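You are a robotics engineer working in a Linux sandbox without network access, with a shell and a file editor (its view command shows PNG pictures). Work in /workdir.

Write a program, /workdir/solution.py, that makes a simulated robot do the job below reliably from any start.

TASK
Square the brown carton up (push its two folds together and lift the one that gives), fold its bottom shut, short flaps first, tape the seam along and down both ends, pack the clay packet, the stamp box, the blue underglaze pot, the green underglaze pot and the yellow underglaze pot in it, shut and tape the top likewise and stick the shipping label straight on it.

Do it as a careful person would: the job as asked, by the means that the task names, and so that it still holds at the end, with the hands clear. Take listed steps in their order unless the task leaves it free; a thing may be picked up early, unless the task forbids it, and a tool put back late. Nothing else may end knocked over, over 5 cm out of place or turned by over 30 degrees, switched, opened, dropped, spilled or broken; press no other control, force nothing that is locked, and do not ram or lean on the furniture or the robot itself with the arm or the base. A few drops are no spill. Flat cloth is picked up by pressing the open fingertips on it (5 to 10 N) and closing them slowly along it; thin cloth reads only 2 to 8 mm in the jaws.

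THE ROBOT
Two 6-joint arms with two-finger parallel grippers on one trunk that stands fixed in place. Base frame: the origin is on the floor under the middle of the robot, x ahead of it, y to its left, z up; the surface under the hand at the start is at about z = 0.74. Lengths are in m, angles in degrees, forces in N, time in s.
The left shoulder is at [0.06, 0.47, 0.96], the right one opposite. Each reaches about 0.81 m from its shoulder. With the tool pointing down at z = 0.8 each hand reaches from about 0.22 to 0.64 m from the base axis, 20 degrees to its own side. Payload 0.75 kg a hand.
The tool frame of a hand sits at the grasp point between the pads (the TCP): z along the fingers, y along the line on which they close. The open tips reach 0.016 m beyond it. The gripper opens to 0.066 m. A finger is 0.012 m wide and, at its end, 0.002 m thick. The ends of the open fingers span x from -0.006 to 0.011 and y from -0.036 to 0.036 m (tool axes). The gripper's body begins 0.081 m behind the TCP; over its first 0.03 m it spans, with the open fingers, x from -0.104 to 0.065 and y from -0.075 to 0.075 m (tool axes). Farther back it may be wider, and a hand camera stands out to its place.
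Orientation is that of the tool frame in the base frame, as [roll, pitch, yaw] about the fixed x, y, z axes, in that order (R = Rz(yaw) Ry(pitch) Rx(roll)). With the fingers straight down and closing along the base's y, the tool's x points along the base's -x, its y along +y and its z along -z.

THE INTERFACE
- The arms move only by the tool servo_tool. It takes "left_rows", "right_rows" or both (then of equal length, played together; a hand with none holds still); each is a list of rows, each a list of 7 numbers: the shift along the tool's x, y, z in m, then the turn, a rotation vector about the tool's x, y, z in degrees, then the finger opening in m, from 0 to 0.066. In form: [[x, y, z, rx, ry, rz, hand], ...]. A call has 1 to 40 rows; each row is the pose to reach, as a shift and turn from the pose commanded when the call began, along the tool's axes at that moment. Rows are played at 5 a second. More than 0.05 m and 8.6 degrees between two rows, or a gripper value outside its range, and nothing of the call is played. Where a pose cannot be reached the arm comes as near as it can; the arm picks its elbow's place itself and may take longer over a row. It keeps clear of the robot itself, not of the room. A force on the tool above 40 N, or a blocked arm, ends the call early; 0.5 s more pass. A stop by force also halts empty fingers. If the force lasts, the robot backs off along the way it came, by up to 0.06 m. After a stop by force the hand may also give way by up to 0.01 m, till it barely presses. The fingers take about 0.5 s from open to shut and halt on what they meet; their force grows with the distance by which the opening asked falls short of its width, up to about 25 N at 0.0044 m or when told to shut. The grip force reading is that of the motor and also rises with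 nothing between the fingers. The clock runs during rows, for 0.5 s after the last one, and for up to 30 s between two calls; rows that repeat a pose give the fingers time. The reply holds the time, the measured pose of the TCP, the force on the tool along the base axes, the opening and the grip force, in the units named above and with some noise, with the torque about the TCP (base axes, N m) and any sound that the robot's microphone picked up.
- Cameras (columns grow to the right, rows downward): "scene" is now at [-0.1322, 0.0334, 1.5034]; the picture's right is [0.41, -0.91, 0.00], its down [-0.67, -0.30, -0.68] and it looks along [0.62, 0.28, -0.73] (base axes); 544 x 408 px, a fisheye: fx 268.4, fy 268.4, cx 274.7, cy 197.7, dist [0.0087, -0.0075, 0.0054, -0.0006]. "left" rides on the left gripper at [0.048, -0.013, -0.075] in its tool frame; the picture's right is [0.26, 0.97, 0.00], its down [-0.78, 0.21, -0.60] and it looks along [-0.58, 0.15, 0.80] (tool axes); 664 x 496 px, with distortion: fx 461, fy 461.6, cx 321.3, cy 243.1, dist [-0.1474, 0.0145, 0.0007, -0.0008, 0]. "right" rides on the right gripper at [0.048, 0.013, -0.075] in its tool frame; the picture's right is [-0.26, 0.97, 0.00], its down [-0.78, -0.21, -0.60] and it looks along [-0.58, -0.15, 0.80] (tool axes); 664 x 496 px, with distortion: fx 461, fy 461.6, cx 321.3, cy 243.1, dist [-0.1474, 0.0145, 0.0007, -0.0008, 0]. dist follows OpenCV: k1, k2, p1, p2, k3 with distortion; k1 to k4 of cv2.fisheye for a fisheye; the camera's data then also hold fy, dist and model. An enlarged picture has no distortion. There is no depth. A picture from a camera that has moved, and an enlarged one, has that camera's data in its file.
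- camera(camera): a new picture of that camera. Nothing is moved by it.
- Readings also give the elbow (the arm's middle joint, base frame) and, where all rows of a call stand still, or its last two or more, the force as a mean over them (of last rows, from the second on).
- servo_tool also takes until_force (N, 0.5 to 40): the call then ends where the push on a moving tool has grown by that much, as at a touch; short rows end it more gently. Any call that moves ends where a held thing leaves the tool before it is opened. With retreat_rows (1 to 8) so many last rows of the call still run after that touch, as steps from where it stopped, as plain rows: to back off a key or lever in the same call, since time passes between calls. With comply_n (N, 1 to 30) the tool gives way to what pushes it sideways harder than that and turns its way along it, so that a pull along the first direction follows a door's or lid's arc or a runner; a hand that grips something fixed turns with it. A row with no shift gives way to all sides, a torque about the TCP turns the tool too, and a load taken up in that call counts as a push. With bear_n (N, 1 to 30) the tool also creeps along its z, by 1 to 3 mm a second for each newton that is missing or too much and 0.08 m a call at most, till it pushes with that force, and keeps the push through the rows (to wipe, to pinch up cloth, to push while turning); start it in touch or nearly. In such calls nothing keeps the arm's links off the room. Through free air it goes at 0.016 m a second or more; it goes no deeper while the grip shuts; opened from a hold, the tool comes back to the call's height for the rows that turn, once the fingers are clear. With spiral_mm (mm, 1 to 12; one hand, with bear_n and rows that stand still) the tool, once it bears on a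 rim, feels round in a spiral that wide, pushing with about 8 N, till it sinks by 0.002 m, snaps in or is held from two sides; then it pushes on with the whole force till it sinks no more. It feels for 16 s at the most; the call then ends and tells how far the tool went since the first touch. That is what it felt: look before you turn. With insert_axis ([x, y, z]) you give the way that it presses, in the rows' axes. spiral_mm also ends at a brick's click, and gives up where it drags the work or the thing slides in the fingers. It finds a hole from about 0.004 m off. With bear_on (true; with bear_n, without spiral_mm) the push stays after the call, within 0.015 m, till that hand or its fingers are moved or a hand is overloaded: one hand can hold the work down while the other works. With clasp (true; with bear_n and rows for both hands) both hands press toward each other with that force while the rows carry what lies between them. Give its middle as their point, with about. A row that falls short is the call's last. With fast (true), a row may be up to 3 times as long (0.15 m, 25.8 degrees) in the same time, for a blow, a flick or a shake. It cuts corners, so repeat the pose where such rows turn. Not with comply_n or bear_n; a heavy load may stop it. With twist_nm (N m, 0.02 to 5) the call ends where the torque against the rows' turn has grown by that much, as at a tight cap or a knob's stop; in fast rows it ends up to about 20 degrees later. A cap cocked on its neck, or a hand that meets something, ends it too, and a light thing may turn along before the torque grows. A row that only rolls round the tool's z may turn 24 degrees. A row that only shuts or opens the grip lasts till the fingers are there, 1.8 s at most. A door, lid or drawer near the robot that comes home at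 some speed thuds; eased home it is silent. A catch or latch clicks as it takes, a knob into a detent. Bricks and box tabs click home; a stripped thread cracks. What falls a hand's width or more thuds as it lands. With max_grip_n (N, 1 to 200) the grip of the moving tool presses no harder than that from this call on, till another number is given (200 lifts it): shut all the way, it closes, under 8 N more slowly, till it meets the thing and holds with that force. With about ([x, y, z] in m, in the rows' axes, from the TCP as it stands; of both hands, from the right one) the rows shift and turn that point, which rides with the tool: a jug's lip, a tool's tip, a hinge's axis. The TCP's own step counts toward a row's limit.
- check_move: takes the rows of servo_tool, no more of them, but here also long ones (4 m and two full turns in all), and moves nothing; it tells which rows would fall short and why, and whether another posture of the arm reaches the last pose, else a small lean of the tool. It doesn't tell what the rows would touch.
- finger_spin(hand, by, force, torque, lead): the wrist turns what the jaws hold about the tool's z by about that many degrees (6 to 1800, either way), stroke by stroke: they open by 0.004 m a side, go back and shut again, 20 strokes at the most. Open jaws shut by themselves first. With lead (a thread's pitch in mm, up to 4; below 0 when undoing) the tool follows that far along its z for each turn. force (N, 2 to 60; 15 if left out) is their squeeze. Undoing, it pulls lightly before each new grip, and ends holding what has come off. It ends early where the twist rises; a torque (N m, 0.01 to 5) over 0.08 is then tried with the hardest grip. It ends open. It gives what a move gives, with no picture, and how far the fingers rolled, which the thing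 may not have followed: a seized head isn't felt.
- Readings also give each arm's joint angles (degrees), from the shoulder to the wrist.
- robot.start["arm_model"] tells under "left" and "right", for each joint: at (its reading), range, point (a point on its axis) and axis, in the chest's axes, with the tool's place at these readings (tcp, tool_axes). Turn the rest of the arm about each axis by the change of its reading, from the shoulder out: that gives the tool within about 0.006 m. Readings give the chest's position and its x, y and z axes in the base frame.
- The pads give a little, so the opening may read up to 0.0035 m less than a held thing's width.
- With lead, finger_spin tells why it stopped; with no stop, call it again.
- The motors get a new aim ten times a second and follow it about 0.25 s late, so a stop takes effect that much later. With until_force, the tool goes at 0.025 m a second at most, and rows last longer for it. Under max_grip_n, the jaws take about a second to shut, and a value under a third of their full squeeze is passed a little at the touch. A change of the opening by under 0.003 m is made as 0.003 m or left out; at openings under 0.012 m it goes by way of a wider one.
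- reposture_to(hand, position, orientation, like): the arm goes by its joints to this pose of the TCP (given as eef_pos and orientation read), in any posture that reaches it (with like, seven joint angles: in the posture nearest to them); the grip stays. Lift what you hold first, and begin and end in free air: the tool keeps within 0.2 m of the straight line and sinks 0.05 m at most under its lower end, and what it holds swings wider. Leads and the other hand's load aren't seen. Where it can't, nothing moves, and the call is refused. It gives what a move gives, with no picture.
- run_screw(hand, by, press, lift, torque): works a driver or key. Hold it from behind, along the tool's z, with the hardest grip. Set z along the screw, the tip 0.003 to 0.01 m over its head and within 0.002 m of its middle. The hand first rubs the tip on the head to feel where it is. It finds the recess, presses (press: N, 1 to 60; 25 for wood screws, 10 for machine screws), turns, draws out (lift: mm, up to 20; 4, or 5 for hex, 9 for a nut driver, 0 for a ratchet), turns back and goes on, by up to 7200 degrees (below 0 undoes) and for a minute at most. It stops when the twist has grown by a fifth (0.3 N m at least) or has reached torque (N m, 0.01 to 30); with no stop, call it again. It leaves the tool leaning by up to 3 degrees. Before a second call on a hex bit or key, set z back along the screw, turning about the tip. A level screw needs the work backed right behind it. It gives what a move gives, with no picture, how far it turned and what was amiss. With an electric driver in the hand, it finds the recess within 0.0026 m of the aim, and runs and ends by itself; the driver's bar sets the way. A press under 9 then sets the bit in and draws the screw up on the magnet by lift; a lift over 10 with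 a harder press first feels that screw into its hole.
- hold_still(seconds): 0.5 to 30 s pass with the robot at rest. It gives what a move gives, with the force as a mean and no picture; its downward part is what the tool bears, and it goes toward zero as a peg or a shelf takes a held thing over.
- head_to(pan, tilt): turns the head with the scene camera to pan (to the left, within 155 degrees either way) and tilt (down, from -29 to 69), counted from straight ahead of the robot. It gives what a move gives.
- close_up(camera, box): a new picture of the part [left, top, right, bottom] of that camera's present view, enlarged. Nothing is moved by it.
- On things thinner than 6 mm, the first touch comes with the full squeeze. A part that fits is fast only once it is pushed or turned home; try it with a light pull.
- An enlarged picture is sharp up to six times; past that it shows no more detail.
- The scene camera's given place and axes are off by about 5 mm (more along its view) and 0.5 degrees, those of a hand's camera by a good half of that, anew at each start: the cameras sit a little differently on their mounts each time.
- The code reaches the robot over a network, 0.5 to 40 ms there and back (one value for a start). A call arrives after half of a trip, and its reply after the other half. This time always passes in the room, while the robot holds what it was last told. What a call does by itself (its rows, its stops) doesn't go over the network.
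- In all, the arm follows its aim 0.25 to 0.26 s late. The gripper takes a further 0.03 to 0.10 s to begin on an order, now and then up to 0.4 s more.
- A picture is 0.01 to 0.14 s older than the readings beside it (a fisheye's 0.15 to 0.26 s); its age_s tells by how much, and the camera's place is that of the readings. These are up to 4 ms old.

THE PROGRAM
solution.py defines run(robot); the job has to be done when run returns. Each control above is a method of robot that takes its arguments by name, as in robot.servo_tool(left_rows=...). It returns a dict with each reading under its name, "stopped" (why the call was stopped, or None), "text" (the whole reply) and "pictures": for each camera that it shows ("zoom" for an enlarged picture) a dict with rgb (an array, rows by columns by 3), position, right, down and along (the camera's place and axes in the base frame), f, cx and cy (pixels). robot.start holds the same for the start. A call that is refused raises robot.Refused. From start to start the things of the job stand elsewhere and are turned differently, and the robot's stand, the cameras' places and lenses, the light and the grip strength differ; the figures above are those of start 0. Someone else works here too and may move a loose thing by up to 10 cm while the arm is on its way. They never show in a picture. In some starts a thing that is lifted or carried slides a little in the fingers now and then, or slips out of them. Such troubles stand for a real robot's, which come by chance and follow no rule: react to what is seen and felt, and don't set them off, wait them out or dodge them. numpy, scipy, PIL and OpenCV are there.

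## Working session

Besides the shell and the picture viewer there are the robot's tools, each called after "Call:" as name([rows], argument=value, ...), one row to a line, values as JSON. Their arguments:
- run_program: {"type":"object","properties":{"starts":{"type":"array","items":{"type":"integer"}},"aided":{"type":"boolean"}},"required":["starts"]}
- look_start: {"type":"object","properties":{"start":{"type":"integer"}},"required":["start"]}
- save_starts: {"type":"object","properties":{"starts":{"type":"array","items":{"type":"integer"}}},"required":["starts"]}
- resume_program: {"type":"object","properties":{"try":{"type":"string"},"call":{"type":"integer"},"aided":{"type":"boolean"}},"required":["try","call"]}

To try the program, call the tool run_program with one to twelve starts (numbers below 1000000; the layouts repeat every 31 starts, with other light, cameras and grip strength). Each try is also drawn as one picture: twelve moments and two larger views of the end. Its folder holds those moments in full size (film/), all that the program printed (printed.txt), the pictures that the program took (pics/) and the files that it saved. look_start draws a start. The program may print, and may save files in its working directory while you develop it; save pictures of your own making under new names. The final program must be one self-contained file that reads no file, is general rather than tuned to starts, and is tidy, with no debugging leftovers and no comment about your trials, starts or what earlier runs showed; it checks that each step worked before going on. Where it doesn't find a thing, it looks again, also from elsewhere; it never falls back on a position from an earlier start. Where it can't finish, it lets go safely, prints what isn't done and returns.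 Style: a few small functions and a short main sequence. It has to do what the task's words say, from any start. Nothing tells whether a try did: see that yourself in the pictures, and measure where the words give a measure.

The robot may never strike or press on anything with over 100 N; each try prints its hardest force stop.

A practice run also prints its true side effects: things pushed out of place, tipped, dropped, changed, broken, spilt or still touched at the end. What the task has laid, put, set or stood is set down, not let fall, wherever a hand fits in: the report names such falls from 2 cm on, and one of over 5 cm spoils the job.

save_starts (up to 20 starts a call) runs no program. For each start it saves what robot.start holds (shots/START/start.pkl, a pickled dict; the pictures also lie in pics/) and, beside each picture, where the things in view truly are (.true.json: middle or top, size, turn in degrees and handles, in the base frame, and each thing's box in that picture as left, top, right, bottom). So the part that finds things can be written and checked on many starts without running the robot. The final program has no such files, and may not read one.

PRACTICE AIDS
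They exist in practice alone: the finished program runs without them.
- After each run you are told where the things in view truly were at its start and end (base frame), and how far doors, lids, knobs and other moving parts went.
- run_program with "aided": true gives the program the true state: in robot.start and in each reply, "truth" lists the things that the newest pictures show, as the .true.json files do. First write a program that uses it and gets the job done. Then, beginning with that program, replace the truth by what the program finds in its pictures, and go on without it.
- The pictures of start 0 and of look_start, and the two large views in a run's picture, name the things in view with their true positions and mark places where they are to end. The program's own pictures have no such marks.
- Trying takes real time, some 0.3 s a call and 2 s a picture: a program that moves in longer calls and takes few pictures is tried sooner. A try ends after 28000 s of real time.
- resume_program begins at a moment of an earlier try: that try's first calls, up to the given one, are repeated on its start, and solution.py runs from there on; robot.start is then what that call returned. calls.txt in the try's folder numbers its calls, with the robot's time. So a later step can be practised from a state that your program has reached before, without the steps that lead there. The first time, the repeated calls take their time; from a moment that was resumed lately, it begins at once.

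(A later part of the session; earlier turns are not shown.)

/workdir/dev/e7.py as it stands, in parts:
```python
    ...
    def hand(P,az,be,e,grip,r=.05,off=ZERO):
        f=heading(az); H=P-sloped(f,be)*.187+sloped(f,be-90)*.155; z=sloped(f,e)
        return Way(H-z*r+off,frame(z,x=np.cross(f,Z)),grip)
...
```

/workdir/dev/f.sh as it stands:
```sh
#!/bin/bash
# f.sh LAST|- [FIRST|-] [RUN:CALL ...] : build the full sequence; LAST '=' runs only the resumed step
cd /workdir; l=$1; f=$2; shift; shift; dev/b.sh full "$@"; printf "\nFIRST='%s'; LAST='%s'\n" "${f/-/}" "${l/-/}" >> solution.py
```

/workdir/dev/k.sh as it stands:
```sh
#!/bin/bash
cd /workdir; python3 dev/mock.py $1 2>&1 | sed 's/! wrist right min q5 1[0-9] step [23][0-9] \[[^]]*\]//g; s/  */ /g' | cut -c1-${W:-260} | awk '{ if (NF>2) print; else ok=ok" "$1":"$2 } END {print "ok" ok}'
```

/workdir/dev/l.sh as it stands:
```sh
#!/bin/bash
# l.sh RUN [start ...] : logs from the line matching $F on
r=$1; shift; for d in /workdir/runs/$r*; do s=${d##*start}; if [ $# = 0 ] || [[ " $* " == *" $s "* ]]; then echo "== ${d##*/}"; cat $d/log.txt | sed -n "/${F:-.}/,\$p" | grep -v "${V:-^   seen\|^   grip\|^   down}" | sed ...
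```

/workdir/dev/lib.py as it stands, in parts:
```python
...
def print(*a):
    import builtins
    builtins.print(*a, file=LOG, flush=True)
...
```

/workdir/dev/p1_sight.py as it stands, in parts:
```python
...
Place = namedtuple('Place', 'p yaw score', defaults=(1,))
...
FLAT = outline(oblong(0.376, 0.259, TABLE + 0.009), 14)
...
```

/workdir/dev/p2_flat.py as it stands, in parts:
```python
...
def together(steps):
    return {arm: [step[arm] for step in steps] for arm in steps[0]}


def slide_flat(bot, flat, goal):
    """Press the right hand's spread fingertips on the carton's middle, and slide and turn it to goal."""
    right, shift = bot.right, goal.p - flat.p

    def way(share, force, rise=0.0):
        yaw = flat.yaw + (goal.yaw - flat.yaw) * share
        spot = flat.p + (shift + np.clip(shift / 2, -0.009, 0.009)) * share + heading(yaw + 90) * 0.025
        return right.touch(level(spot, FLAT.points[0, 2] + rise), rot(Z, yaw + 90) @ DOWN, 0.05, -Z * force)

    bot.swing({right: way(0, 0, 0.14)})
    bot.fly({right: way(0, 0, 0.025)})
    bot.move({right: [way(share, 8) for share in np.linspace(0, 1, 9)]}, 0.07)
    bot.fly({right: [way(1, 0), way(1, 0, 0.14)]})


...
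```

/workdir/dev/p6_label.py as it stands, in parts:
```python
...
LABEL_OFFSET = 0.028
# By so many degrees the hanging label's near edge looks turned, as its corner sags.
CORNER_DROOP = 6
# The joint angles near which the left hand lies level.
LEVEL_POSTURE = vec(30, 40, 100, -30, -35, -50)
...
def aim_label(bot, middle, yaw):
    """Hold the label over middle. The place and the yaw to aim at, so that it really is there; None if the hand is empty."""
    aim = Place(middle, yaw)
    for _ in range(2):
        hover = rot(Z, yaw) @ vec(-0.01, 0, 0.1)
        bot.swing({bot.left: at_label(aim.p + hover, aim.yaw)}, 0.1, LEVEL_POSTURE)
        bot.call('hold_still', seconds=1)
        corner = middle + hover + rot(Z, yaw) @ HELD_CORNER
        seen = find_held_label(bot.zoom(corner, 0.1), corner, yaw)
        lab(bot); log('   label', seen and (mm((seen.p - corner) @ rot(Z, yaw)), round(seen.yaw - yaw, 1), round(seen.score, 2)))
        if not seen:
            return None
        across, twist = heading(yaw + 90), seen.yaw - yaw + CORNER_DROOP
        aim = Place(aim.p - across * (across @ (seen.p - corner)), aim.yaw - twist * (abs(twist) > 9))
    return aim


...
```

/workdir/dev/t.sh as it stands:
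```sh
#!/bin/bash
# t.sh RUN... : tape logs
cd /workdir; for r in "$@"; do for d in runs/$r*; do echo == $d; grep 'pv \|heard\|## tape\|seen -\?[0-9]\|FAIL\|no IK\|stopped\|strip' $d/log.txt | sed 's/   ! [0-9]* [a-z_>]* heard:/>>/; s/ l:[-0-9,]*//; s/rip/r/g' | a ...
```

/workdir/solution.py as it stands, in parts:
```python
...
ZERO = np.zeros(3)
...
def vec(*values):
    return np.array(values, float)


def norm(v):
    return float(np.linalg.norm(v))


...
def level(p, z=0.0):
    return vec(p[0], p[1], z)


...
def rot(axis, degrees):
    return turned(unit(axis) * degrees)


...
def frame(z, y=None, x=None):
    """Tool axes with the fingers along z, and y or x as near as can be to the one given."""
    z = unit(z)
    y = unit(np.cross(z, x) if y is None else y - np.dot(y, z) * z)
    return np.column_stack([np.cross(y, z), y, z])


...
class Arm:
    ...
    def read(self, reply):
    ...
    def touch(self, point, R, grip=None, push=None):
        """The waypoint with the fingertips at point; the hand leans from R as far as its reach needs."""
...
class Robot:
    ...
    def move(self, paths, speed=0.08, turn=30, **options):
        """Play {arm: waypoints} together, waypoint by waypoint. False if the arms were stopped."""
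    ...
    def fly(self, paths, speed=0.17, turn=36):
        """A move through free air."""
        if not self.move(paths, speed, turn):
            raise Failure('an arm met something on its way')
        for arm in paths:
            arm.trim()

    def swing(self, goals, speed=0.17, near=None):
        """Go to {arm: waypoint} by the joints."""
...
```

View /workdir/runs/106_start0/film.png

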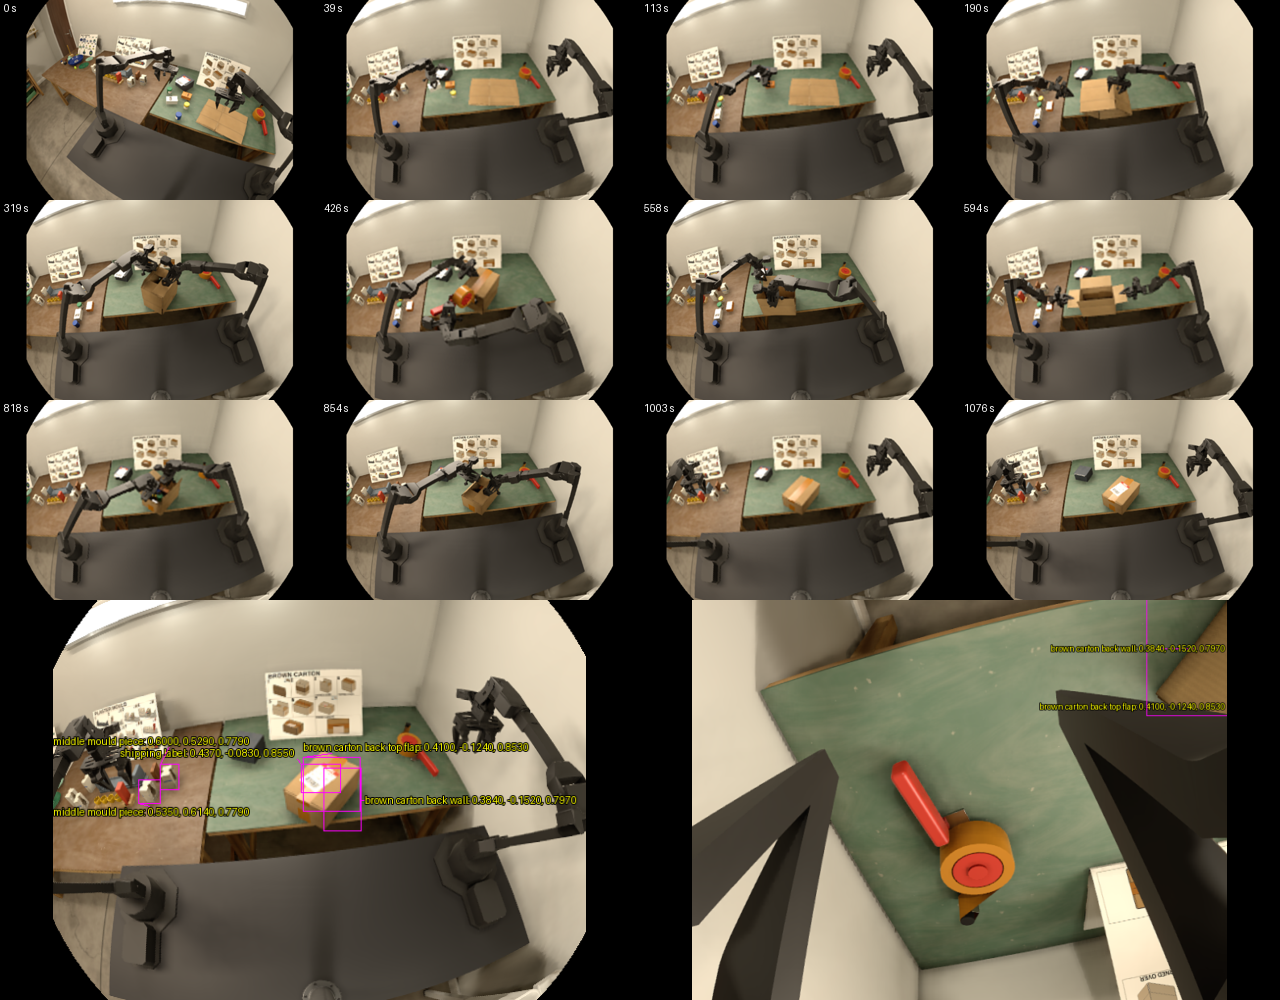

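```bash
cd /workdir; ls runs/105_start12 dev/old | head -40; F='## open' N=30 dev/l.sh 105 12; F='## label' N=40 V=xxx dev/l.sh 106 0 21
```

```text
dev/old:
e1.py
e2.py
e3.py
e4.py
e5.py
e6.py
lib.py

runs/105_start12:
calls.txt
film
film.png
log.txt
pics
printed.txt
solution.py
state.pkl
truth.pkl
== 105_start12
## open 83
86 flat 143,-182,0 -64
93 flat 6,-7,0 -31
100 flat 8,-2,0 -31
107 flat 7,-3,0 -31
114 flat 6,-2,0 -31
FAILURE the flat carton cannot be slid into place [('main', 1900), ('open_carton', 966), ('bring_flat_in', 889)]
== 106_start0
## label 487
   score 0.111 93,91,88,92
488 box 434,-92,851 137 skew 1 err 1,2 -1,-2 93,91,88,92 bt=90 rt=94
   L ('695,204,825', -115.0, 0, [0.815, 0.836], 'tool', '26,21,29') tip 655,222,826 e 3,0,9 w 4
   L ('655,222,933', -113.0, 45, [0.893, 0.972], 'tool', '28,-5,32') tip 625,236,960 e 0,2,-5 w 3
   L ('470,-86,925', -132.0, 45, [0.886, 0.964], 'tool', '29,-8,31') tip 445,-64,954 e 0,0,-1 w 3
   label ('5,2,-221', (6.3), (0.8))
   L ('465,-90,925', -144.0, 45, [0.886, 0.965], 'tool', '28,-7,31') tip 447,-64,953 e 3,2,-1 w 3
   label ('-4,9,-221', (-10.7), (0.81))
   L ('439,-85,865', -144.0, 1, [0.854, 0.876], 'tool', '27,20,27') tip 412,-51,867 e 1,-2,4 w 3
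   L ('437,-83,858', -144.0, 7, [0.854, 0.861], 'tool', '112,-45,99') tip 363,-7,972 e -1,-1,-3 w 143
   score 0.132 95,81,88,91
517 box 434,-93,851 137 skew 1 err 1,1 -1,-1 95,81,88,91 bt=90 rt=94
   L ('437,-83,855', -144.0, 0, [0.854, 0.855], 'tool', '-137,-550,221') tip 299,470,1067 e -1,1,3 w 659
   stuck 5,11 -11.3 0.8
FAILURE the label is not straight [('main', 1907), ('stick_label', 1751), ('check_label', 1761)]
== 106_start21
## label 493
   score 0.13 93,93,87,93
494 box 383,-109,851 140 skew 1 err 0,0 0,-2 93,93,87,93 bt=90 rt=94
   L ('557,32,825', -83.0, 1, [0.815, 0.835], 'tool', '30,23,24') tip 513,23,824 e 2,-3,6 w 3
   L ('512,33,934', -81.0, 45, [0.895, 0.972], 'tool', '32,-6,27') tip 480,25,961 e -1,1,-4 w 3
   L ('405,-101,922', -128.0, 46, [0.882, 0.962], 'tool', '19,-14,32') tip 391,-80,952 e -2,1,-2 w 3
   label ('-7,-7,-221', (2.4), (0.85))
   L ('410,-95,921', -128.0, 46, [0.881, 0.96], 'tool', '19,-14,31') tip 396,-75,951 e -1,1,-3 w 3
   label ('-7,0,-221', (1.9), (0.85))
   L ('402,-83,867', -127.0, 5, [0.855, 0.88], 'tool', '20,18,28') tip 375,-55,869 e 5,-3,6 w 3
   L ('399,-81,856', -127.0, 3, [0.854, 0.858], 'tool', '96,-52,114') tip 324,-13,977 e 3,-1,2 w 143
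   score 0.168 99,87,97,87
523 box 382,-109,851 140 skew 1 err 1,0 -1,-2 99,87,97,87 bt=90 rt=94
   L ('399,-81,855', -127.0, 0, [0.854, 0.855], 'tool', '-100,-549,219') tip 298,471,1065 e -2,1,1 w 660
   stuck 5,32 2.7 0.8
```

```bash
cd /workdir; grep -n "def slide_flat" -A28 runs/105_start12/solution.py; grep -n "def find_held_label" -B3 -A32 dev/p1_sight.py; python3 dev/m.py 106_start0 2 600 2>&1 | tail -3; ls runs/106_start0/pics | tail -20
```

```text
854:def slide_flat(bot, flat, goal, spots):
855-    """Press the fingertips on {arm: spot of the carton} and slide it to goal."""
856-    def ways(share, force, rise=0.0):
857-        at = Place(flat.p + (goal.p - flat.p + np.clip((goal.p - flat.p) / 2, -0.006, 0.006)) * share, flat.yaw + (goal.yaw - flat.yaw) * share)
858-        return {arm: arm.touch(on_flat(at, spot) + Z * rise, frame(-Z, x=level(arm.shoulder - on_flat(at, spot))), 0.02, -Z * force)
859-                for arm, spot in spots.items()}
860-
861-    bot.swing(ways(0, 0, 0.14))
862-    bot.fly(ways(0, 0, 0.025))
863-    bot.move(together([ways(share, 8) for share in np.linspace(0, 1, 9)]), 0.07)
864-    bot.fly(together([ways(1, 0), ways(1, 0, 0.14)]))
865-
866-
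867-def bring_flat_in(bot, bench):
868-    """Slide the flat carton to where both hands reach its folds, clear of the feeder and the tape gun."""
869-    x = max(bench.near + 0.035, np.clip(bench.label.p[0] - 0.225, 0.33, max(0.38, bench.near + 0.07)))
870-    hub, handle = (bench.gun.p + rot(Z, bench.gun.yaw) @ part for part in (HUB, HANDLE))
871-    goal = Place(vec(x, max(-0.13, hub[1] + 0.34, handle[1] + 0.29), TABLE), -90)
872-    for _ in range(5):
873-        bot.rest(*bot.arms)
874-        flat = bench.see_flat()
875-        log(bot.n, 'flat', mm(flat.p - goal.p), round(flat.yaw))
876-        if abs(flat.p - goal.p)[0] < 0.01 and abs(flat.p - goal.p)[1] < 0.025 and abs(flat.yaw - goal.yaw) < 7:
877-            return
878-
879-        def effort(arm, spot):
880-            points = [on_flat(at, spot) for at in (flat, goal)]
881-            return max(norm((p - arm.shoulder)[:2]) + (p[0] < bench.near + 0.02) for p in points)
882-
242-    return dict(picture, rgb=np.dstack([mask * 200 + 50] * 3))
243-
244-
245:def find_held_label(picture, corner, yaw):
246-    """The near right corner of the label that hangs from the left hand."""
247-    at, droop = Z * corner[2], sloped(X, 36)
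248-    shape = joined(line(at, at + Y * 0.03, 12), line(at, at + droop * 0.025, 6))
249-    shape = shape._replace(body=np.array([at + droop * a + Y * b for a, b in product((0.003, 0.012), (0.003, 0.012, 0.024))]))
250-    return best_fit(paper(picture), shape, 'white', [Place(corner, yaw)], 0.024, 20, 0.62)
251-
252-
253-def find_gun(picture):
254-    guesses = [g for g in blobs(picture, 'red', 0.796, 0.0015) if g.p[1] < -0.25]
255-    place = best_fit(picture, GUN, 'red', guesses, 0.015, 70)
256-    return place and place._replace(p=level(place.p - rot(Z, place.yaw) @ HUB, TABLE + 0.029))
257-
258-
259-def fit_good(picture, name, guesses, span, turn):
260-    kind = GOODS[name]
261-    if kind.width == kind.length:
262-        return best_fit(picture, disc(kind.width / 2, Z * (TABLE + kind.height)), kind.colour, guesses, span, 0, 0.55)
263-    return best_fit(picture, cuboid(kind.width, kind.length, kind.height), kind.colour, guesses, span, turn, 0.4)
264-
265-
266-def find_good(picture, name, allowed):
267-    """Where one of the goods stands, among the points that are allowed."""
268-    orange = GOODS[name].colour == 'orange'
269-    guesses = [g for g in blobs(picture, GOODS[name].colour, TABLE + 0.03, 0.0002 if orange else 0.0005, 0.008) if allowed(g.p)]
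270-    return fit_good(picture, name, guesses, 0.04 if orange else 0.02, 90)
271-
272-
273-def carton_faces(foot, t, s, up, height, flaps):
274-    """A corner and two sides of each wall and each upper flap, for many cartons at once. A flap's angle counts inward."""
275-    corners = [foot + t * i * (LENGTH + BOARD) / 2 + s * j * (WIDTH + BOARD) / 2 for i, j in ((1, 1), (-1, 1), (-1, -1), (1, -1), (1, 1))]
276-    faces = []
277-    for k, (a, b) in enumerate(zip(corners, corners[1:])):
/workdir/runs/106_start0 82
541_zoom.json
541_zoom.png
542_zoom.json
542_zoom.png
543_zoom.json
543_zoom.png
547_zoom.json
547_zoom.png
551_zoom.json
551_zoom.png
554_zoom.json
554_zoom.png
556_zoom.json
556_zoom.png
563_zoom.json
563_zoom.png
572_zoom.json
572_zoom.png
573_zoom.json
573_zoom.png
```

```bash
cd /workdir; python3 dev/m.py 106_start0 4 330 547-573 zoom; cp tmp/m.png tmp/m1.png; ls runs/106_start21/pics | tail -16 | tr '\n' ' '; sed -n 880,890p runs/105_start12/solution.py
```

```text
/workdir/runs/106_start0 8
550_zoom.json 550_zoom.png 555_zoom.json 555_zoom.png 559_zoom.json 559_zoom.png 562_zoom.json 562_zoom.png 564_zoom.json 564_zoom.png 571_zoom.json 571_zoom.png 579_zoom.json 579_zoom.png 580_zoom.json 580_zoom.png             points = [on_flat(at, spot) for at in (flat, goal)]
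            return max(norm((p - arm.shoulder)[:2]) + (p[0] < bench.near + 0.02) for p in points)

        spots = {arm: min((vec(-x * arm.sign, y, 0) for x, y in product((0.14, 0.1), (-0.08, 0, 0.08))), key=lambda spot: effort(arm, spot))
                 for arm in bot.arms}
        if max(effort(*choice) for choice in spots.items()) < 0.67:
            slide_flat(bot, flat, goal, spots)
        else:
            slide_flat(bot, flat, goal._replace(yaw=flat.yaw), {bot.right: ZERO})
    raise Failure('the flat carton cannot be slid into place')
```

View /workdir/tmp/m1.png

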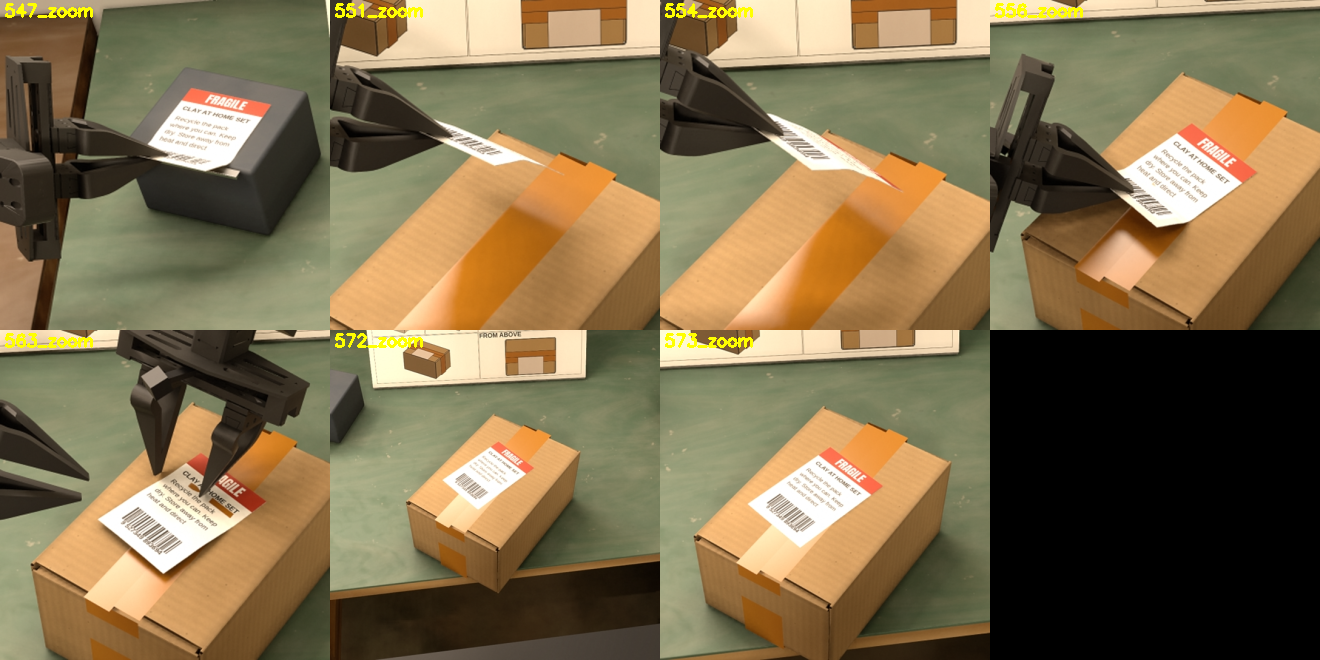

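```bash
cd /workdir; python3 - <<'E'
import re
p='dev/p2_flat.py'; s=open(p).read()
a=s.index('def slide_flat'); b=s.index('def bring_flat_in')
s=s[:a]+'''def on_flat(flat, spot):
    return level(flat.p + rot(Z, flat.yaw) @ spot, FLAT.points[0, 2])


def slide_flat(bot, flat, goal, spots):
    """Press the fingertips on {arm: spot of the carton} and slide it to goal."""
    shift, turn = goal.p - flat.p, goal.yaw - flat.yaw

    def way(arm, share, force, rise):
        at, midway = (on_flat(Place(flat.p + (shift + np.clip(shift / 2, -0.008, 0.008)) * k, flat.yaw + turn * k), spots[arm]) for k in (share, 0.5))
        R = rot(Z, turn * (share - 0.5)) @ frame(-Z, x=level(arm.shoulder - midway))
        return arm.touch(at + Z * rise, R, 0.04 / len(spots), -Z * force)

    def ways(share, force, rise=0.0):
        return {arm: way(arm, share, force, rise) for arm in spots}

    bot.swing(ways(0, 0, 0.14))
    bot.fly(ways(0, 0, 0.025))
    bot.move(together([ways(share, 8) for share in np.linspace(0, 1, 9)]), 0.07)
    bot.fly(together([ways(1, 0), ways(1, 0, 0.14)]))


def pressing_spots(bench, goal):
    """A spot at each end of the flat carton; where that is too far, its middle for the right hand."""
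    def effort(arm, spot):
        points = [on_flat(at, spot) for at in (bench.flat, goal)]
        return max(norm((p - arm.shoulder)[:2]) + (p[0] < bench.near + 0.02) for p in points)

    spots = {arm: min((vec(-x * arm.sign, y, 0) for x, y in product((0.14, 0.1), (-0.08, 0, 0.08))), key=partial(effort, arm))
             for arm in bench.bot.arms}
    return spots if max(effort(*choice) for choice in spots.items()) < 0.67 else {bench.bot.right: ZERO}


'''+s[b:]
s=s.replace("        slide_flat(bot, flat, goal)\n","        slide_flat(bot, flat, goal, pressing_spots(bench, goal))\n")
open(p,'w').write(s)
p='dev/p6_label.py'; s=open(p).read()
s=s.replace('''# By so many degrees the hanging label's near edge looks turned, as its corner sags.
CORNER_DROOP = 6
''','''# The sag of its corner makes the hanging label look turned by up to so many degrees.
SAG_TWIST = 12
''').replace("seen.yaw - yaw + CORNER_DROOP","seen.yaw - yaw").replace("(abs(twist) > 9)","(abs(twist) > SAG_TWIST)")
open(p,'w').write(s)
E
grep -n "on_flat" dev/p1_sight.py runs/105_start12/solution.py | head -4; grep -n "def on_flat" -A3 runs/105_start12/solution.py; dev/f.sh - -; dev/k.sh 2,7,12 | tail -12
```

```text
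runs/105_start12/solution.py:850:def on_flat(flat, spot):
runs/105_start12/solution.py:858:        return {arm: arm.touch(on_flat(at, spot) + Z * rise, frame(-Z, x=level(arm.shoulder - on_flat(at, spot))), 0.02, -Z * force)
runs/105_start12/solution.py:880:            points = [on_flat(at, spot) for at in (flat, goal)]
850:def on_flat(flat, spot):
851-    return level(flat.p + rot(Z, flat.yaw) @ spot, FLAT.points[0, 2])
852-
853-
Traceback (most recent call last):
 File "/workdir/dev/mock.py", line 49, in <module>
 patch(Ls[n]); S.LOG=None; api=Api(n); g['run'](api); S.LOG and S.LOG.close()
 File "/workdir/solution.py", line 1865, in run
 File "/workdir/solution.py", line 1925, in main
 b.mem['step']=n; log('##',n,b.n); f(b,B)
 File "/workdir/solution.py", line 974, in open_carton
 File "/workdir/solution.py", line 896, in bring_flat_in
 slide_flat(bot, flat, goal, pressing_spots(bench, goal))
 File "<string>", line 1, in slide
TypeError: 'dict' object is not callable
ok ~~~~~~~~^^^^^: try::main(b) ~~~~^^^: ~^^^^^: bring_flat_in(bot,:bench) ~~~~~~~~~~~~~^^^^^^^^^^^^: ~~~~~~~~~~^^^^^^^^^^^^^^^^^^^^^^^^^^^^^^^^^^^^^^^^^^^^^^:
```

```bash
cd /workdir; sed -n 275,490p dev/p1_sight.py
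```

```text
    corners = [foot + t * i * (LENGTH + BOARD) / 2 + s * j * (WIDTH + BOARD) / 2 for i, j in ((1, 1), (-1, 1), (-1, -1), (1, -1), (1, 1))]
    faces = []
    for k, (a, b) in enumerate(zip(corners, corners[1:])):
        rise, angle = up * (height - 0.004 * (k % 2)), flaps[:, k:k + 1]
        inward = np.cross(b - a, up) / norm((b - a)[0])
        faces += [(a, b - a, rise), (a + rise + (up * np.maximum(sin(angle), 0) + inward * np.maximum(-sin(angle), 0) / 2) * BOARD, b - a, FLAP * (up * cos(angle) + inward * sin(angle)))]
    return np.array([np.broadcast_arrays(*face) for face in faces], np.float32).transpose(2, 0, 1, 3)


def standing(z, numbers):
    """The numbers are x, y, the seam's heading, the skew and the four flaps' angles."""
    box = box_at(numbers[:, :2] @ [X, Y] + Z * TABLE, numbers[:, 2:3], numbers[:, 3:4])
    return carton_faces(*box[:3], Z, z - TABLE, numbers[:, 4:])


def lying(numbers):
    """The numbers are those of a Tube."""
    yaw, angle = numbers[:, 2:3], numbers[:, 3:4]
    s, up = heading(yaw) * cos(angle) + Z * sin(angle), heading(yaw - 90)
    foot = numbers[:, :2] @ [X, Y] + Z * (TABLE + 0.006) + s * WIDTH / 2 - up * 0.131
    return carton_faces(foot, heading(yaw), s, up, BOTTOM_UP - TABLE, 0 * numbers)


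def in_view(picture, faces, points):
    sides = np.concatenate([faces[:, :, 1:], np.cross(faces[:, :, 1:2], faces[:, :, 2:])], axis=2)
    eye, seen = ((p - faces[:, :, :1]) @ np.linalg.inv(sides) for p in (np.float32(picture['position']), points[:, None]))
    share = eye[..., 2:] / (eye[..., 2:] - seen[..., 2:] + 1e-9)
    across, along, _ = np.moveaxis(abs(eye + (seen - eye) * share - 0.5), -1, 0)
    return ~np.any((share[..., 0] < 0.992) & (across < 0.51) & (along < 0.51), axis=1)


def edge_fit(picture, image, faces, gap):
    """How much better than chance the edges in view show in the picture. A hinge counts as far as its flap is bent."""
    steps = (np.arange(8) + 0.5) / 8
    marks = np.float32([(1, *pair) for step in steps for pair in ((step, 0), (step, 1), (0, step), (1, step))])
    points = (marks @ faces).reshape(len(faces), -1, 3)
    tangents = (np.tile(np.float32([Y, Y, Z, Z]), (len(steps), 1)) @ faces).reshape(points.shape)
    weights = np.tile([(1, 0, 0.5, 0.5), (1, 1, 0.5, 0.5)], (len(faces), 4, len(steps)))
    weights[:, 1::2, ::4] = np.linalg.norm(np.cross(faces[:, 1::2, 2], unit(faces[0, 0, 2])), axis=-1)[..., None] / FLAP
    weights = weights.reshape(len(faces), -1) * in_view(picture, faces, points)
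    return np.mean((contrast(picture, image, points, tangents, gap) - 0.35) * weights, axis=1) * 2


def outline_fit(picture, image, faces):
    """How much more card than other things the faces cover in the picture, as a share of the carton's size."""
    gain = cv2.resize((image[..., 3] / 7.5 - 1) * (image[..., 0] > 0), None, fx=0.25, fy=0.25, interpolation=cv2.INTER_AREA)
    corners = project(picture, np.array([(1, 0, 0), (1, 1, 0), (1, 1, 1), (1, 0, 1)]) @ faces)
    gains = []
    for quads in np.int32(corners.reshape(len(faces), -1, 4, 2) * 4 - 6):
        cover = np.zeros(gain.shape, np.uint8)
        for quad in quads:
            cv2.fillConvexPoly(cover, quad, 1, shift=4)
        gains.append(gain[cover > 0].sum())
    return np.array(gains) / (0.25 * 0.25 * picture['f'] / norm(faces[0, 0, 0] - picture['position'])) ** 2


def refined(score, guess, spread):
    """The numbers, about spread from the guess, at which score(many numbers, gap) is highest, as the gap across the edges narrows."""
    random, middle, scatter = np.random.default_rng(0), np.zeros(len(guess)), np.eye(len(guess)) * 4
    for gap in np.geomspace(0.009, 0.0018, 22):
        tries = random.multivariate_normal(middle, scatter, 240)
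        best = tries[np.argsort(0.005 * np.log1p(tries ** 2).sum(axis=1) - score(guess + tries * spread, gap))[:24]]
        scatter = 0.5 * scatter + 0.5 * (best - middle).T @ (best - middle) / len(best)
        middle = best.mean(axis=0)
    return guess + middle * spread


def fit_carton(picture, faces_of, guess, spread):
    """The numbers at which faces_of(numbers) is most like the picture, and how well its edges show there."""
    image = features(picture, 'taped card')

    def score(numbers, gap):
        faces = faces_of(numbers)
        return edge_fit(picture, image, faces, gap) + outline_fit(picture, image, faces) * gap * 50

    numbers = refined(score, guess, spread)
    return numbers, edge_fit(picture, image, faces_of(numbers[None]), 0.0018)[0]


def fit_held(picture, shape, colour, origin, axes, pivot, spread):
    """The origin and the axes of a thing in the hand, which may have slid and turned about pivot, and how well its shape fits."""
    image = features(picture, colour, False)

    def moved(numbers, points):
        return (points - pivot) @ (axes @ turned(numbers[:, 3:])).transpose(0, 2, 1) + origin + (pivot + numbers[:, None, :3]) @ axes.T

    def score(numbers, gap):
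        points = moved(numbers, shape.points)
        edges = contrast(picture, image, points, moved(numbers, shape.points + shape.tangents) - points, gap * 0.7)
        return 0.75 * edges.mean(axis=1) + 0.25 * sampled(picture, image, moved(numbers, shape.body))[..., 3].mean(axis=1) / 15

    best = refined(score, np.zeros(6), spread)[None]
    return moved(best, ZERO[None])[0, 0], axes @ turned(best[0, 3:]), score(best, 0.0018)[0]


def find_held_gun(picture, origin, axes, grip):
    *pose, score = fit_held(picture, HELD_GUN, 'red', origin, axes, grip, vec(0.007, 0.005, 0.005, 3, 7, 3))
    log('   gun score', round(score, 2))
    return pose if score > 0.42 else None


def find_roller(picture, guess, t, s):
    """Where the gun's roller is on the level of the guess, going by its black end."""
    light = np.clip((smooth(picture).max(axis=-1) - 0.17) * 6, 0, 1)
    steps, angles = np.arange(-0.05, 0.0505, 0.001), np.arange(0, 360, 20)[:, None]
    points, spokes = (guess + steps[:, None, None] * t + steps[:, None] * s).reshape(-1, 1, 3), t * cos(angles) + Z * sin(angles)
    end = -s * np.where(spokes @ (guess - picture['position']) > 0, 0.028, 0.024)[:, None]
    core, inside, outside = (sampled(picture, light, points + end + spokes * radius).mean(axis=1) for radius in (0.005, 0.01, 0.015))
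    scores = outside - (core + inside) / 2 - np.linalg.norm(points[:, 0] - guess, axis=1) * 2
    log('   roller score', round(scores.max(), 2))
    return Place(points[scores.argmax(), 0], 0) if scores.max() > 0.35 else None


def find_tube(picture, guess, spread):
    for scale in (1, 6):
        numbers, score = fit_carton(picture, lying, vec(*guess.p[:2], *guess[1:]), np.maximum(spread, vec(0.005, 0.005, 2, 4) * (scale - 1)))
        if score > 0.045:
            return Tube(level(numbers, TABLE), *numbers[2:])


def find_box(picture, guess):
    """The carton as it is expected; where that fits badly, with its flaps at other angles or farther off."""
    z, best, highest = guess.top[2], None, 0.04
    for spread in (vec(0.012, 0.012, 5, 5, *[8] * 4), vec(0.012, 0.012, 5, 5, *[30] * 4), vec(0.04, 0.04, 14, 8, *[15] * 4)):
        numbers, score = fit_carton(picture, partial(standing, z), vec(*guess.top[:2], azimuth(guess.t), 0, *guess.flaps), spread)
        log('   score', round(score, 3), ii(numbers[4:]))
        if score > highest:
            best, highest = box_at(level(numbers, z), *numbers[2:4])._replace(flaps=numbers[4:]), score + 0.003
        if highest > 0.075:
            break
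    return best


# A thing on the table that hands and carton are to stay clear of; its length lies along yaw.
Block = namedtuple('Block', 'p yaw length width height')


def clearance(points, blocks):
    """The least distance of the points from the blocks; below zero inside."""
    least = 1
    for block in blocks:
        q = abs((np.reshape(points, (-1, 3)) - level(block.p, TABLE)) @ rot(Z, block.yaw)) - (block.length / 2, block.width / 2, block.height)
        least = min(least, np.min(np.linalg.norm(np.maximum(q, 0), axis=1) + np.minimum(q.max(axis=1), 0)))
    return least


class Bench:
    """What has been seen of the table and the things on it."""

    def __init__(self, bot):
        self.bot, self.goods, self.tube, self.box = bot, {}, None, None
        bot.rest(*bot.arms)
        bot.look()
        self.near, self.left = find_table(bot.scene)
        self.see_label()
        self.see_gun()
        self.see_flat()
        picture = bot.zoom(vec(self.near + 0.2, self.left - 0.22, TABLE), 0.34)
        for name in GOODS:
            self.goods[name] = self.seek(picture, name) or self.see_good(name)

    def see_label(self):
        self.label = self.bot.find('label', find_label, vec(self.near + 0.33, self.left - 0.18, LABEL_LEVEL), 0.22, [self.bot.left])
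        return self.label

    def see_gun(self):
        self.gun = self.bot.find('tape gun', find_gun, vec(self.near + 0.23, self.left - 0.84, TABLE), 0.3, [self.bot.right])
        return self.gun

    def see_flat(self):
        self.flat = self.bot.find('carton', lambda picture: find_flat(picture, self.near, self.left),
                                  vec(self.near + 0.19, self.left - 0.5, TABLE), 0.38, self.bot.arms)
        return self.flat

    def see_tube(self, spread):
        self.bot.rest(*self.bot.arms)
        self.tube = self.bot.find('carton', lambda picture: find_tube(picture, self.tube, spread), self.tube.p + heading(self.tube.yaw) * 0.05, 0.28)
        return self.tube

    def see_box(self, long, short, free=None):
        """Look at the upright carton, whose flaps should stand at these angles; the free arms (else both) make way."""
        self.bot.rest(*(self.bot.arms if free is None else free))
        far, near = np.broadcast_to(long, 2)
        guess = self.box._replace(flaps=(far, short, near, short))
        self.box = self.bot.find('carton', lambda picture: find_box(picture, guess), guess.top - Z * 0.05, 0.24)
        return self.box

    def station(self, z):
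        """Where the carton is shut and taped."""
        return box_at(vec(max(0.39, self.near + 0.09), -0.09, z), 138)

    def packing_place(self):
        x = max(0.36, self.near + 0.05)
        return box_at(vec(x, 0.06 + (x - 0.36) / 2, TOP_UP), 90)

    def seek(self, picture, name):
        last = self.goods.get(name)

        def allowed(p):
            on_table = 0.2 < p[0] < self.near + 0.43 and -0.35 < p[1] < self.left
            return (on_table or (last and norm((p - last.p)[:2]) < 0.14)) and clearance(level(p, TABLE), self.blocks(name)[1:]) > 0.005 and norm(p - level(self.feeder().p, p[2])) > 0.055
        return find_good(picture, name, allowed)

    def see_good(self, name, free=()):
        last = self.goods.get(name)
        point, radius = (last.p, 0.2) if last else (vec(self.near + 0.2, self.left - 0.3, TABLE), 0.4)
        self.goods[name] = self.bot.find(name, lambda picture: self.seek(picture, name), point, radius, free)
        return self.goods[name]

    def feeder(self):
        return Block(self.label.p + heading(self.label.yaw) * 0.014, self.label.yaw, 0.145, 0.12, 0.078)

    def blocks(self, but=None):
        return [self.feeder()] + [Block(place.p, place.yaw, *GOODS[name][:3]) for name, place in self.goods.items() if name != but]
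```

```bash
cd /workdir; grep -n "slide" dev/mock*.py | cut -c1-300
```

```text
dev/mockx.py:1:def slide(bot,flat,goal,f=S.__dict__.setdefault("slide0",S.slide_flat)): f(bot,flat,goal); bot.bench.flat=goal
dev/mockx.py:2:S.slide_flat=slide
```

```bash
cd /workdir; dev/t.sh 106_start0 106_start21 | grep -v "^$" | awk '/108,14|118,24|124,22|137,10|137,-14|126,-16|126,-20|126,-45|strip|==|102,12/' | cut -c1-150
```

```text
== runs/106_start0
102,12 61,1,8 pv 8 -1 true 111,-11,8 be 58 ln -3 f -3,-6,2
108,14 60,0,1 pv 8 0 true 110,-11,11 be 58 ln -3 f -4,-6,-7
118,24 50 pv 8 0 true 118,-10,23 be 48 ln -2 f -5,-7,-6
124,22 30 pv 8 0 true 121,-9,23 be 28 ln -2 f -6,-8,-6
137,10 28 pv 8 0 true 133,-8,12 be 26 ln -2 f -7,-7,-6
137,-14 24 pv 8 0 true 132,-8,-12 be 22 ln -2 f 0,0,-2 >> r
126,-16 23 pv 8 0 true 126,-8,-21 be 21 ln -1 f 12,9,-6 >> r
126,-20 23,-6 pv 6 5 true 125,-12,-28 be 25 ln -3 f 13,8,-6
126,-45 23,-6 pv 1 7 true 128,-29,-50 be 27 ln -9 f 5,0,-2 >> snap
126,-45 45,-5 pv 1 9 true 133,-33,-55 be 50 ln -10 f 8,7,-5
126,-45 60,-4 pv 0 9 true 141,-34,-50 be 66 ln -11 f 7,6,-2
102,12 61,1,8 pv 2 -3 true 104,-4,11 be 54 ln -11 f -4,-5,3
108,14 60,0,1 pv 1 0 true 110,-6,12 be 56 ln -12 f -4,-6,-4
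118,24 50 pv 1 0 true 126,-7,23 be 47 ln -11 f -7,-8,-6
124,22 30 pv 1 0 true 128,-5,23 be 27 ln -10 f -9,-9,-4
137,10 28 pv 1 0 true 144,-4,10 be 26 ln -8 f -4,-4,-3
137,-14 24 pv 1 0 true 139,-2,-15 be 21 ln -7 f 1,1,-2
126,-16 23 pv 1 0 true 130,-2,-16 be 20 ln -8 f -9,-8,-3 >> r
126,-20 23,-6 pv -3 2 true 126,-13,-15 be 21 ln -13 f 5,1,-4
126,-45 23,-6 pv -8 3 true 127,-31,-41 be 22 ln -19 f 1,-3,-2 >> snap
126,-45 45,-5 pv -9 5 true 130,-37,-47 be 45 ln -22 f 10,10,-5
126,-45 60,-4 pv -9 5 true 136,-36,-44 be 60 ln -22 f 8,7,-4
== runs/106_start21
102,12 61,1,8 pv -1 -2 true 102,-3,9 be 59 ln -3 f -3,-5,5
108,14 60,0,1 pv -1 -1 true 104,-7,10 be 59 ln -3 f -4,-5,-6
118,24 50 pv -1 -1 true 113,-7,22 be 49 ln -2 f -4,-5,-6
124,22 30 pv -1 -2 true 112,-5,24 be 28 ln -1 f -5,-5,-5
137,10 28 pv -1 -1 true 125,-5,9 be 26 ln -2 f -6,-5,-4
137,-14 24 pv -2 -1 true 126,-7,-13 be 23 ln -2 f -1,0,-2
126,-16 23 pv -1 -1 true 125,-5,-21 be 23 ln -1 f 9,6,-4 >> r
126,-20 23,-6 pv -7 5 true 125,-23,-33 be 27 ln -7 f 12,6,-6
126,-45 23,-6 pv -10 7 true 127,-32,-54 be 29 ln -11 f 6,0,-2 >> snap
126,-45 45,-5 pv -11 8 true 130,-38,-54 be 51 ln -13 f 9,7,-5
126,-45 60,-4 pv -11 8 true 140,-38,-48 be 67 ln -13 f 9,6,-4
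102,12 61,1,8 pv 4 -2 true 102,2,11 be 58 ln -3 f -4,-4,4
108,14 60,0,1 pv 4 -1 true 99,1,14 be 57 ln -3 f -4,-6,-6
118,24 50 pv 5 -1 true 111,3,25 be 47 ln -2 f -5,-5,-6
124,22 30 pv 5 -2 true 109,4,27 be 27 ln -1 f -6,-5,-4
137,10 28 pv 4 -1 true 121,6,14 be 25 ln -2 f -7,-5,-4
137,-14 24 pv 4 -2 true 125,6,-7 be 21 ln -1 f -3,-3,-2 >> r
126,-16 23 pv 4 0 true 125,5,-19 be 22 ln 0 f 12,6,-6 >> r
126,-20 23,-6 pv 4 5 true 123,4,-27 be 26 ln -1 f 15,6,-5 >> r
126,-45 23,-6 pv 3 5 true 124,2,-47 be 26 ln -2 f 10,0,-1 >> snap
126,-45 45,-5 pv 3 6 true 125,-2,-52 be 48 ln -3 f 12,4,-4
126,-45 60,-4 pv 3 6 true 131,-1,-48 be 63 ln -3 f 9,6,-3
```

```bash
cd /workdir; sed -i '1s/.*/def slide(bot,flat,goal,spots,f=S.__dict__.setdefault("slide0",S.slide_flat)): f(bot,flat,goal,spots); bot.bench.flat=goal/' dev/mockx.py; dev/k.sh 2,7,12 | tail -12 | cut -c1-300; python3 - <<'E'
import cv2,numpy as np
a=cv2.imread('/workdir/runs/106_start0/pics/573_zoom.png'); b=cv2.imread('/workdir/runs/106_start21/pics/580_zoom.png'); print(a.shape,b.shape)
h=min(a.shape[0],b.shape[0]); f=lambda x:cv2.resize(x,(700,700))
cv2.imwrite('/workdir/tmp/m.png',np.hstack([f(a),f(b)]))
E
```

```text
ok 2:836s 7:814s 12:862s
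(544, 544, 3) (544, 544, 3)
```

View /workdir/tmp/m.png

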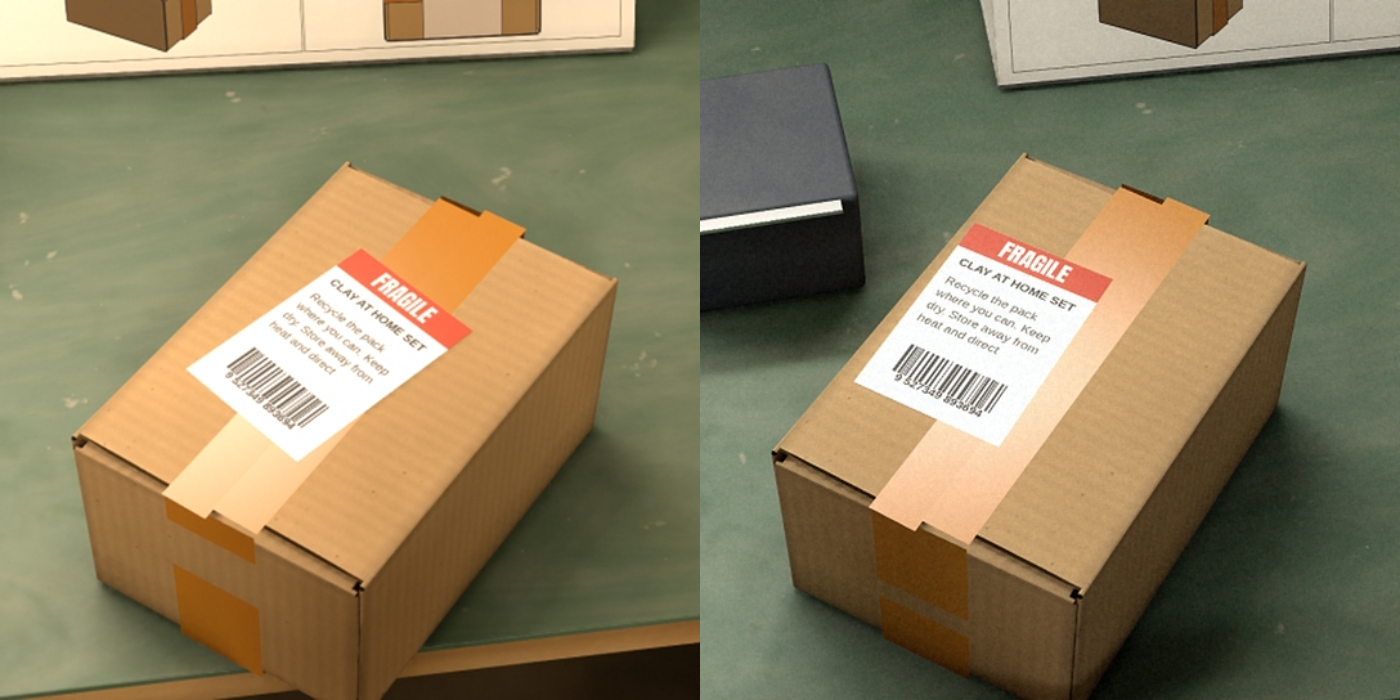

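```bash
cd /workdir; for d in runs/09[6-9]* runs/10[0-6]*; do grep -h '^1[23][0-9],-[0-9]* 2[0-9].* pv \|^102,12 ' $d/log.txt 2>/dev/null | sed 's/ l:.*//' | awk -v d=${d##*/} '/^102,12/{printf "\n%s top pv%s ln%s s%s |",d,$4,$11,$7; next} {printf " [%s pv%s %s ln%s f%s]",$1,$4,$7,$11,$13}'; done | grep '\[' | sed 's/\[137,-14[^]]*\]//' | cut -c1-220
```

```text
 [127,-18 pv1 123,-10,-34 ln116,0,-16 f227] [127,-40 pv2 123,-8,-55 ln115,2,-35 f227] [127,-18 pv-5 136,-32,-31 ln111,2,-20 f240] [127,-40 pv-6 138,-34,-47 ln109,3,-34 f240] [127,-18 pv6 128,-15,-41 ln116,3,-23 f236] [12
104_start22 top pv1 ln-1 s105,0,12 |  [126,-16 pv2 122,0,-25 ln1 f9,4,-7] [126,-20 pv1 121,-3,-32 ln0 f14,5,-7] [126,-45 pv1 121,-3,-52 ln0 f6,0,-1]
105_start0 top pv6 ln-4 s108,-14,8 |  [126,-16 pv6 127,-12,-17 ln2 f-6,-6,-4] [126,-20 pv5 122,-15,-19 ln0 f3,-3,-5] [126,-45 pv4 123,-17,-43 ln-1 f6,0,-1]
105_start2 top pv8 ln8 s106,-5,9 |  [126,-16 pv8 125,-8,-31 ln9 f11,6,-5] [126,-20 pv7 122,-12,-34 ln7 f12,4,-5] [126,-45 pv6 120,-13,-54 ln7 f6,0,-2]
105_start2 top pv8 ln10 s105,-6,10 |  [126,-16 pv9 127,-10,-20 ln11 f8,4,-4] [126,-20 pv8 126,-12,-27 ln11 f12,4,-5] [126,-45 pv7 126,-16,-49 ln9 f5,0,-2]
105_start2 top pv4 ln10 s73,-4,12 |  [126,-16 pv6 102,6,13 ln16 f5,2,18] [126,-20 pv7 103,7,13 ln18 f4,2,18] [126,-45 pv4 96,19,12 ln17 f5,2,20]
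105_start7 top pv9 ln-1 s99,-5,9 |  [126,-16 pv8 126,-8,-16 ln2 f-11,-8,-4] [126,-20 pv8 124,-9,-18 ln1 f2,-3,-5] [126,-45 pv7 125,-10,-42 ln1 f6,0,-2]
106_start0 top pv8 ln-3 s111,-11,8 |  [126,-16 pv8 126,-8,-21 ln-1 f12,9,-6] [126,-20 pv6 125,-12,-28 ln-3 f13,8,-6] [126,-45 pv1 128,-29,-50 ln-9 f5,0,-2]
106_start0 top pv2 ln-11 s104,-4,11 |  [126,-16 pv1 130,-2,-16 ln-8 f-9,-8,-3] [126,-20 pv-3 126,-13,-15 ln-13 f5,1,-4] [126,-45 pv-8 127,-31,-41 ln-19 f1,-3,-2]
106_start21 top pv-1 ln-3 s102,-3,9 |  [126,-16 pv-1 125,-5,-21 ln-1 f9,6,-4] [126,-20 pv-7 125,-23,-33 ln-7 f12,6,-6] [126,-45 pv-10 127,-32,-54 ln-11 f6,0,-2]
106_start21 top pv4 ln-3 s102,2,11 |  [126,-16 pv4 125,5,-19 ln0 f12,6,-6] [126,-20 pv4 123,4,-27 ln-1 f15,6,-5] [126,-45 pv3 124,2,-47 ln-2 f10,0,-1]
```

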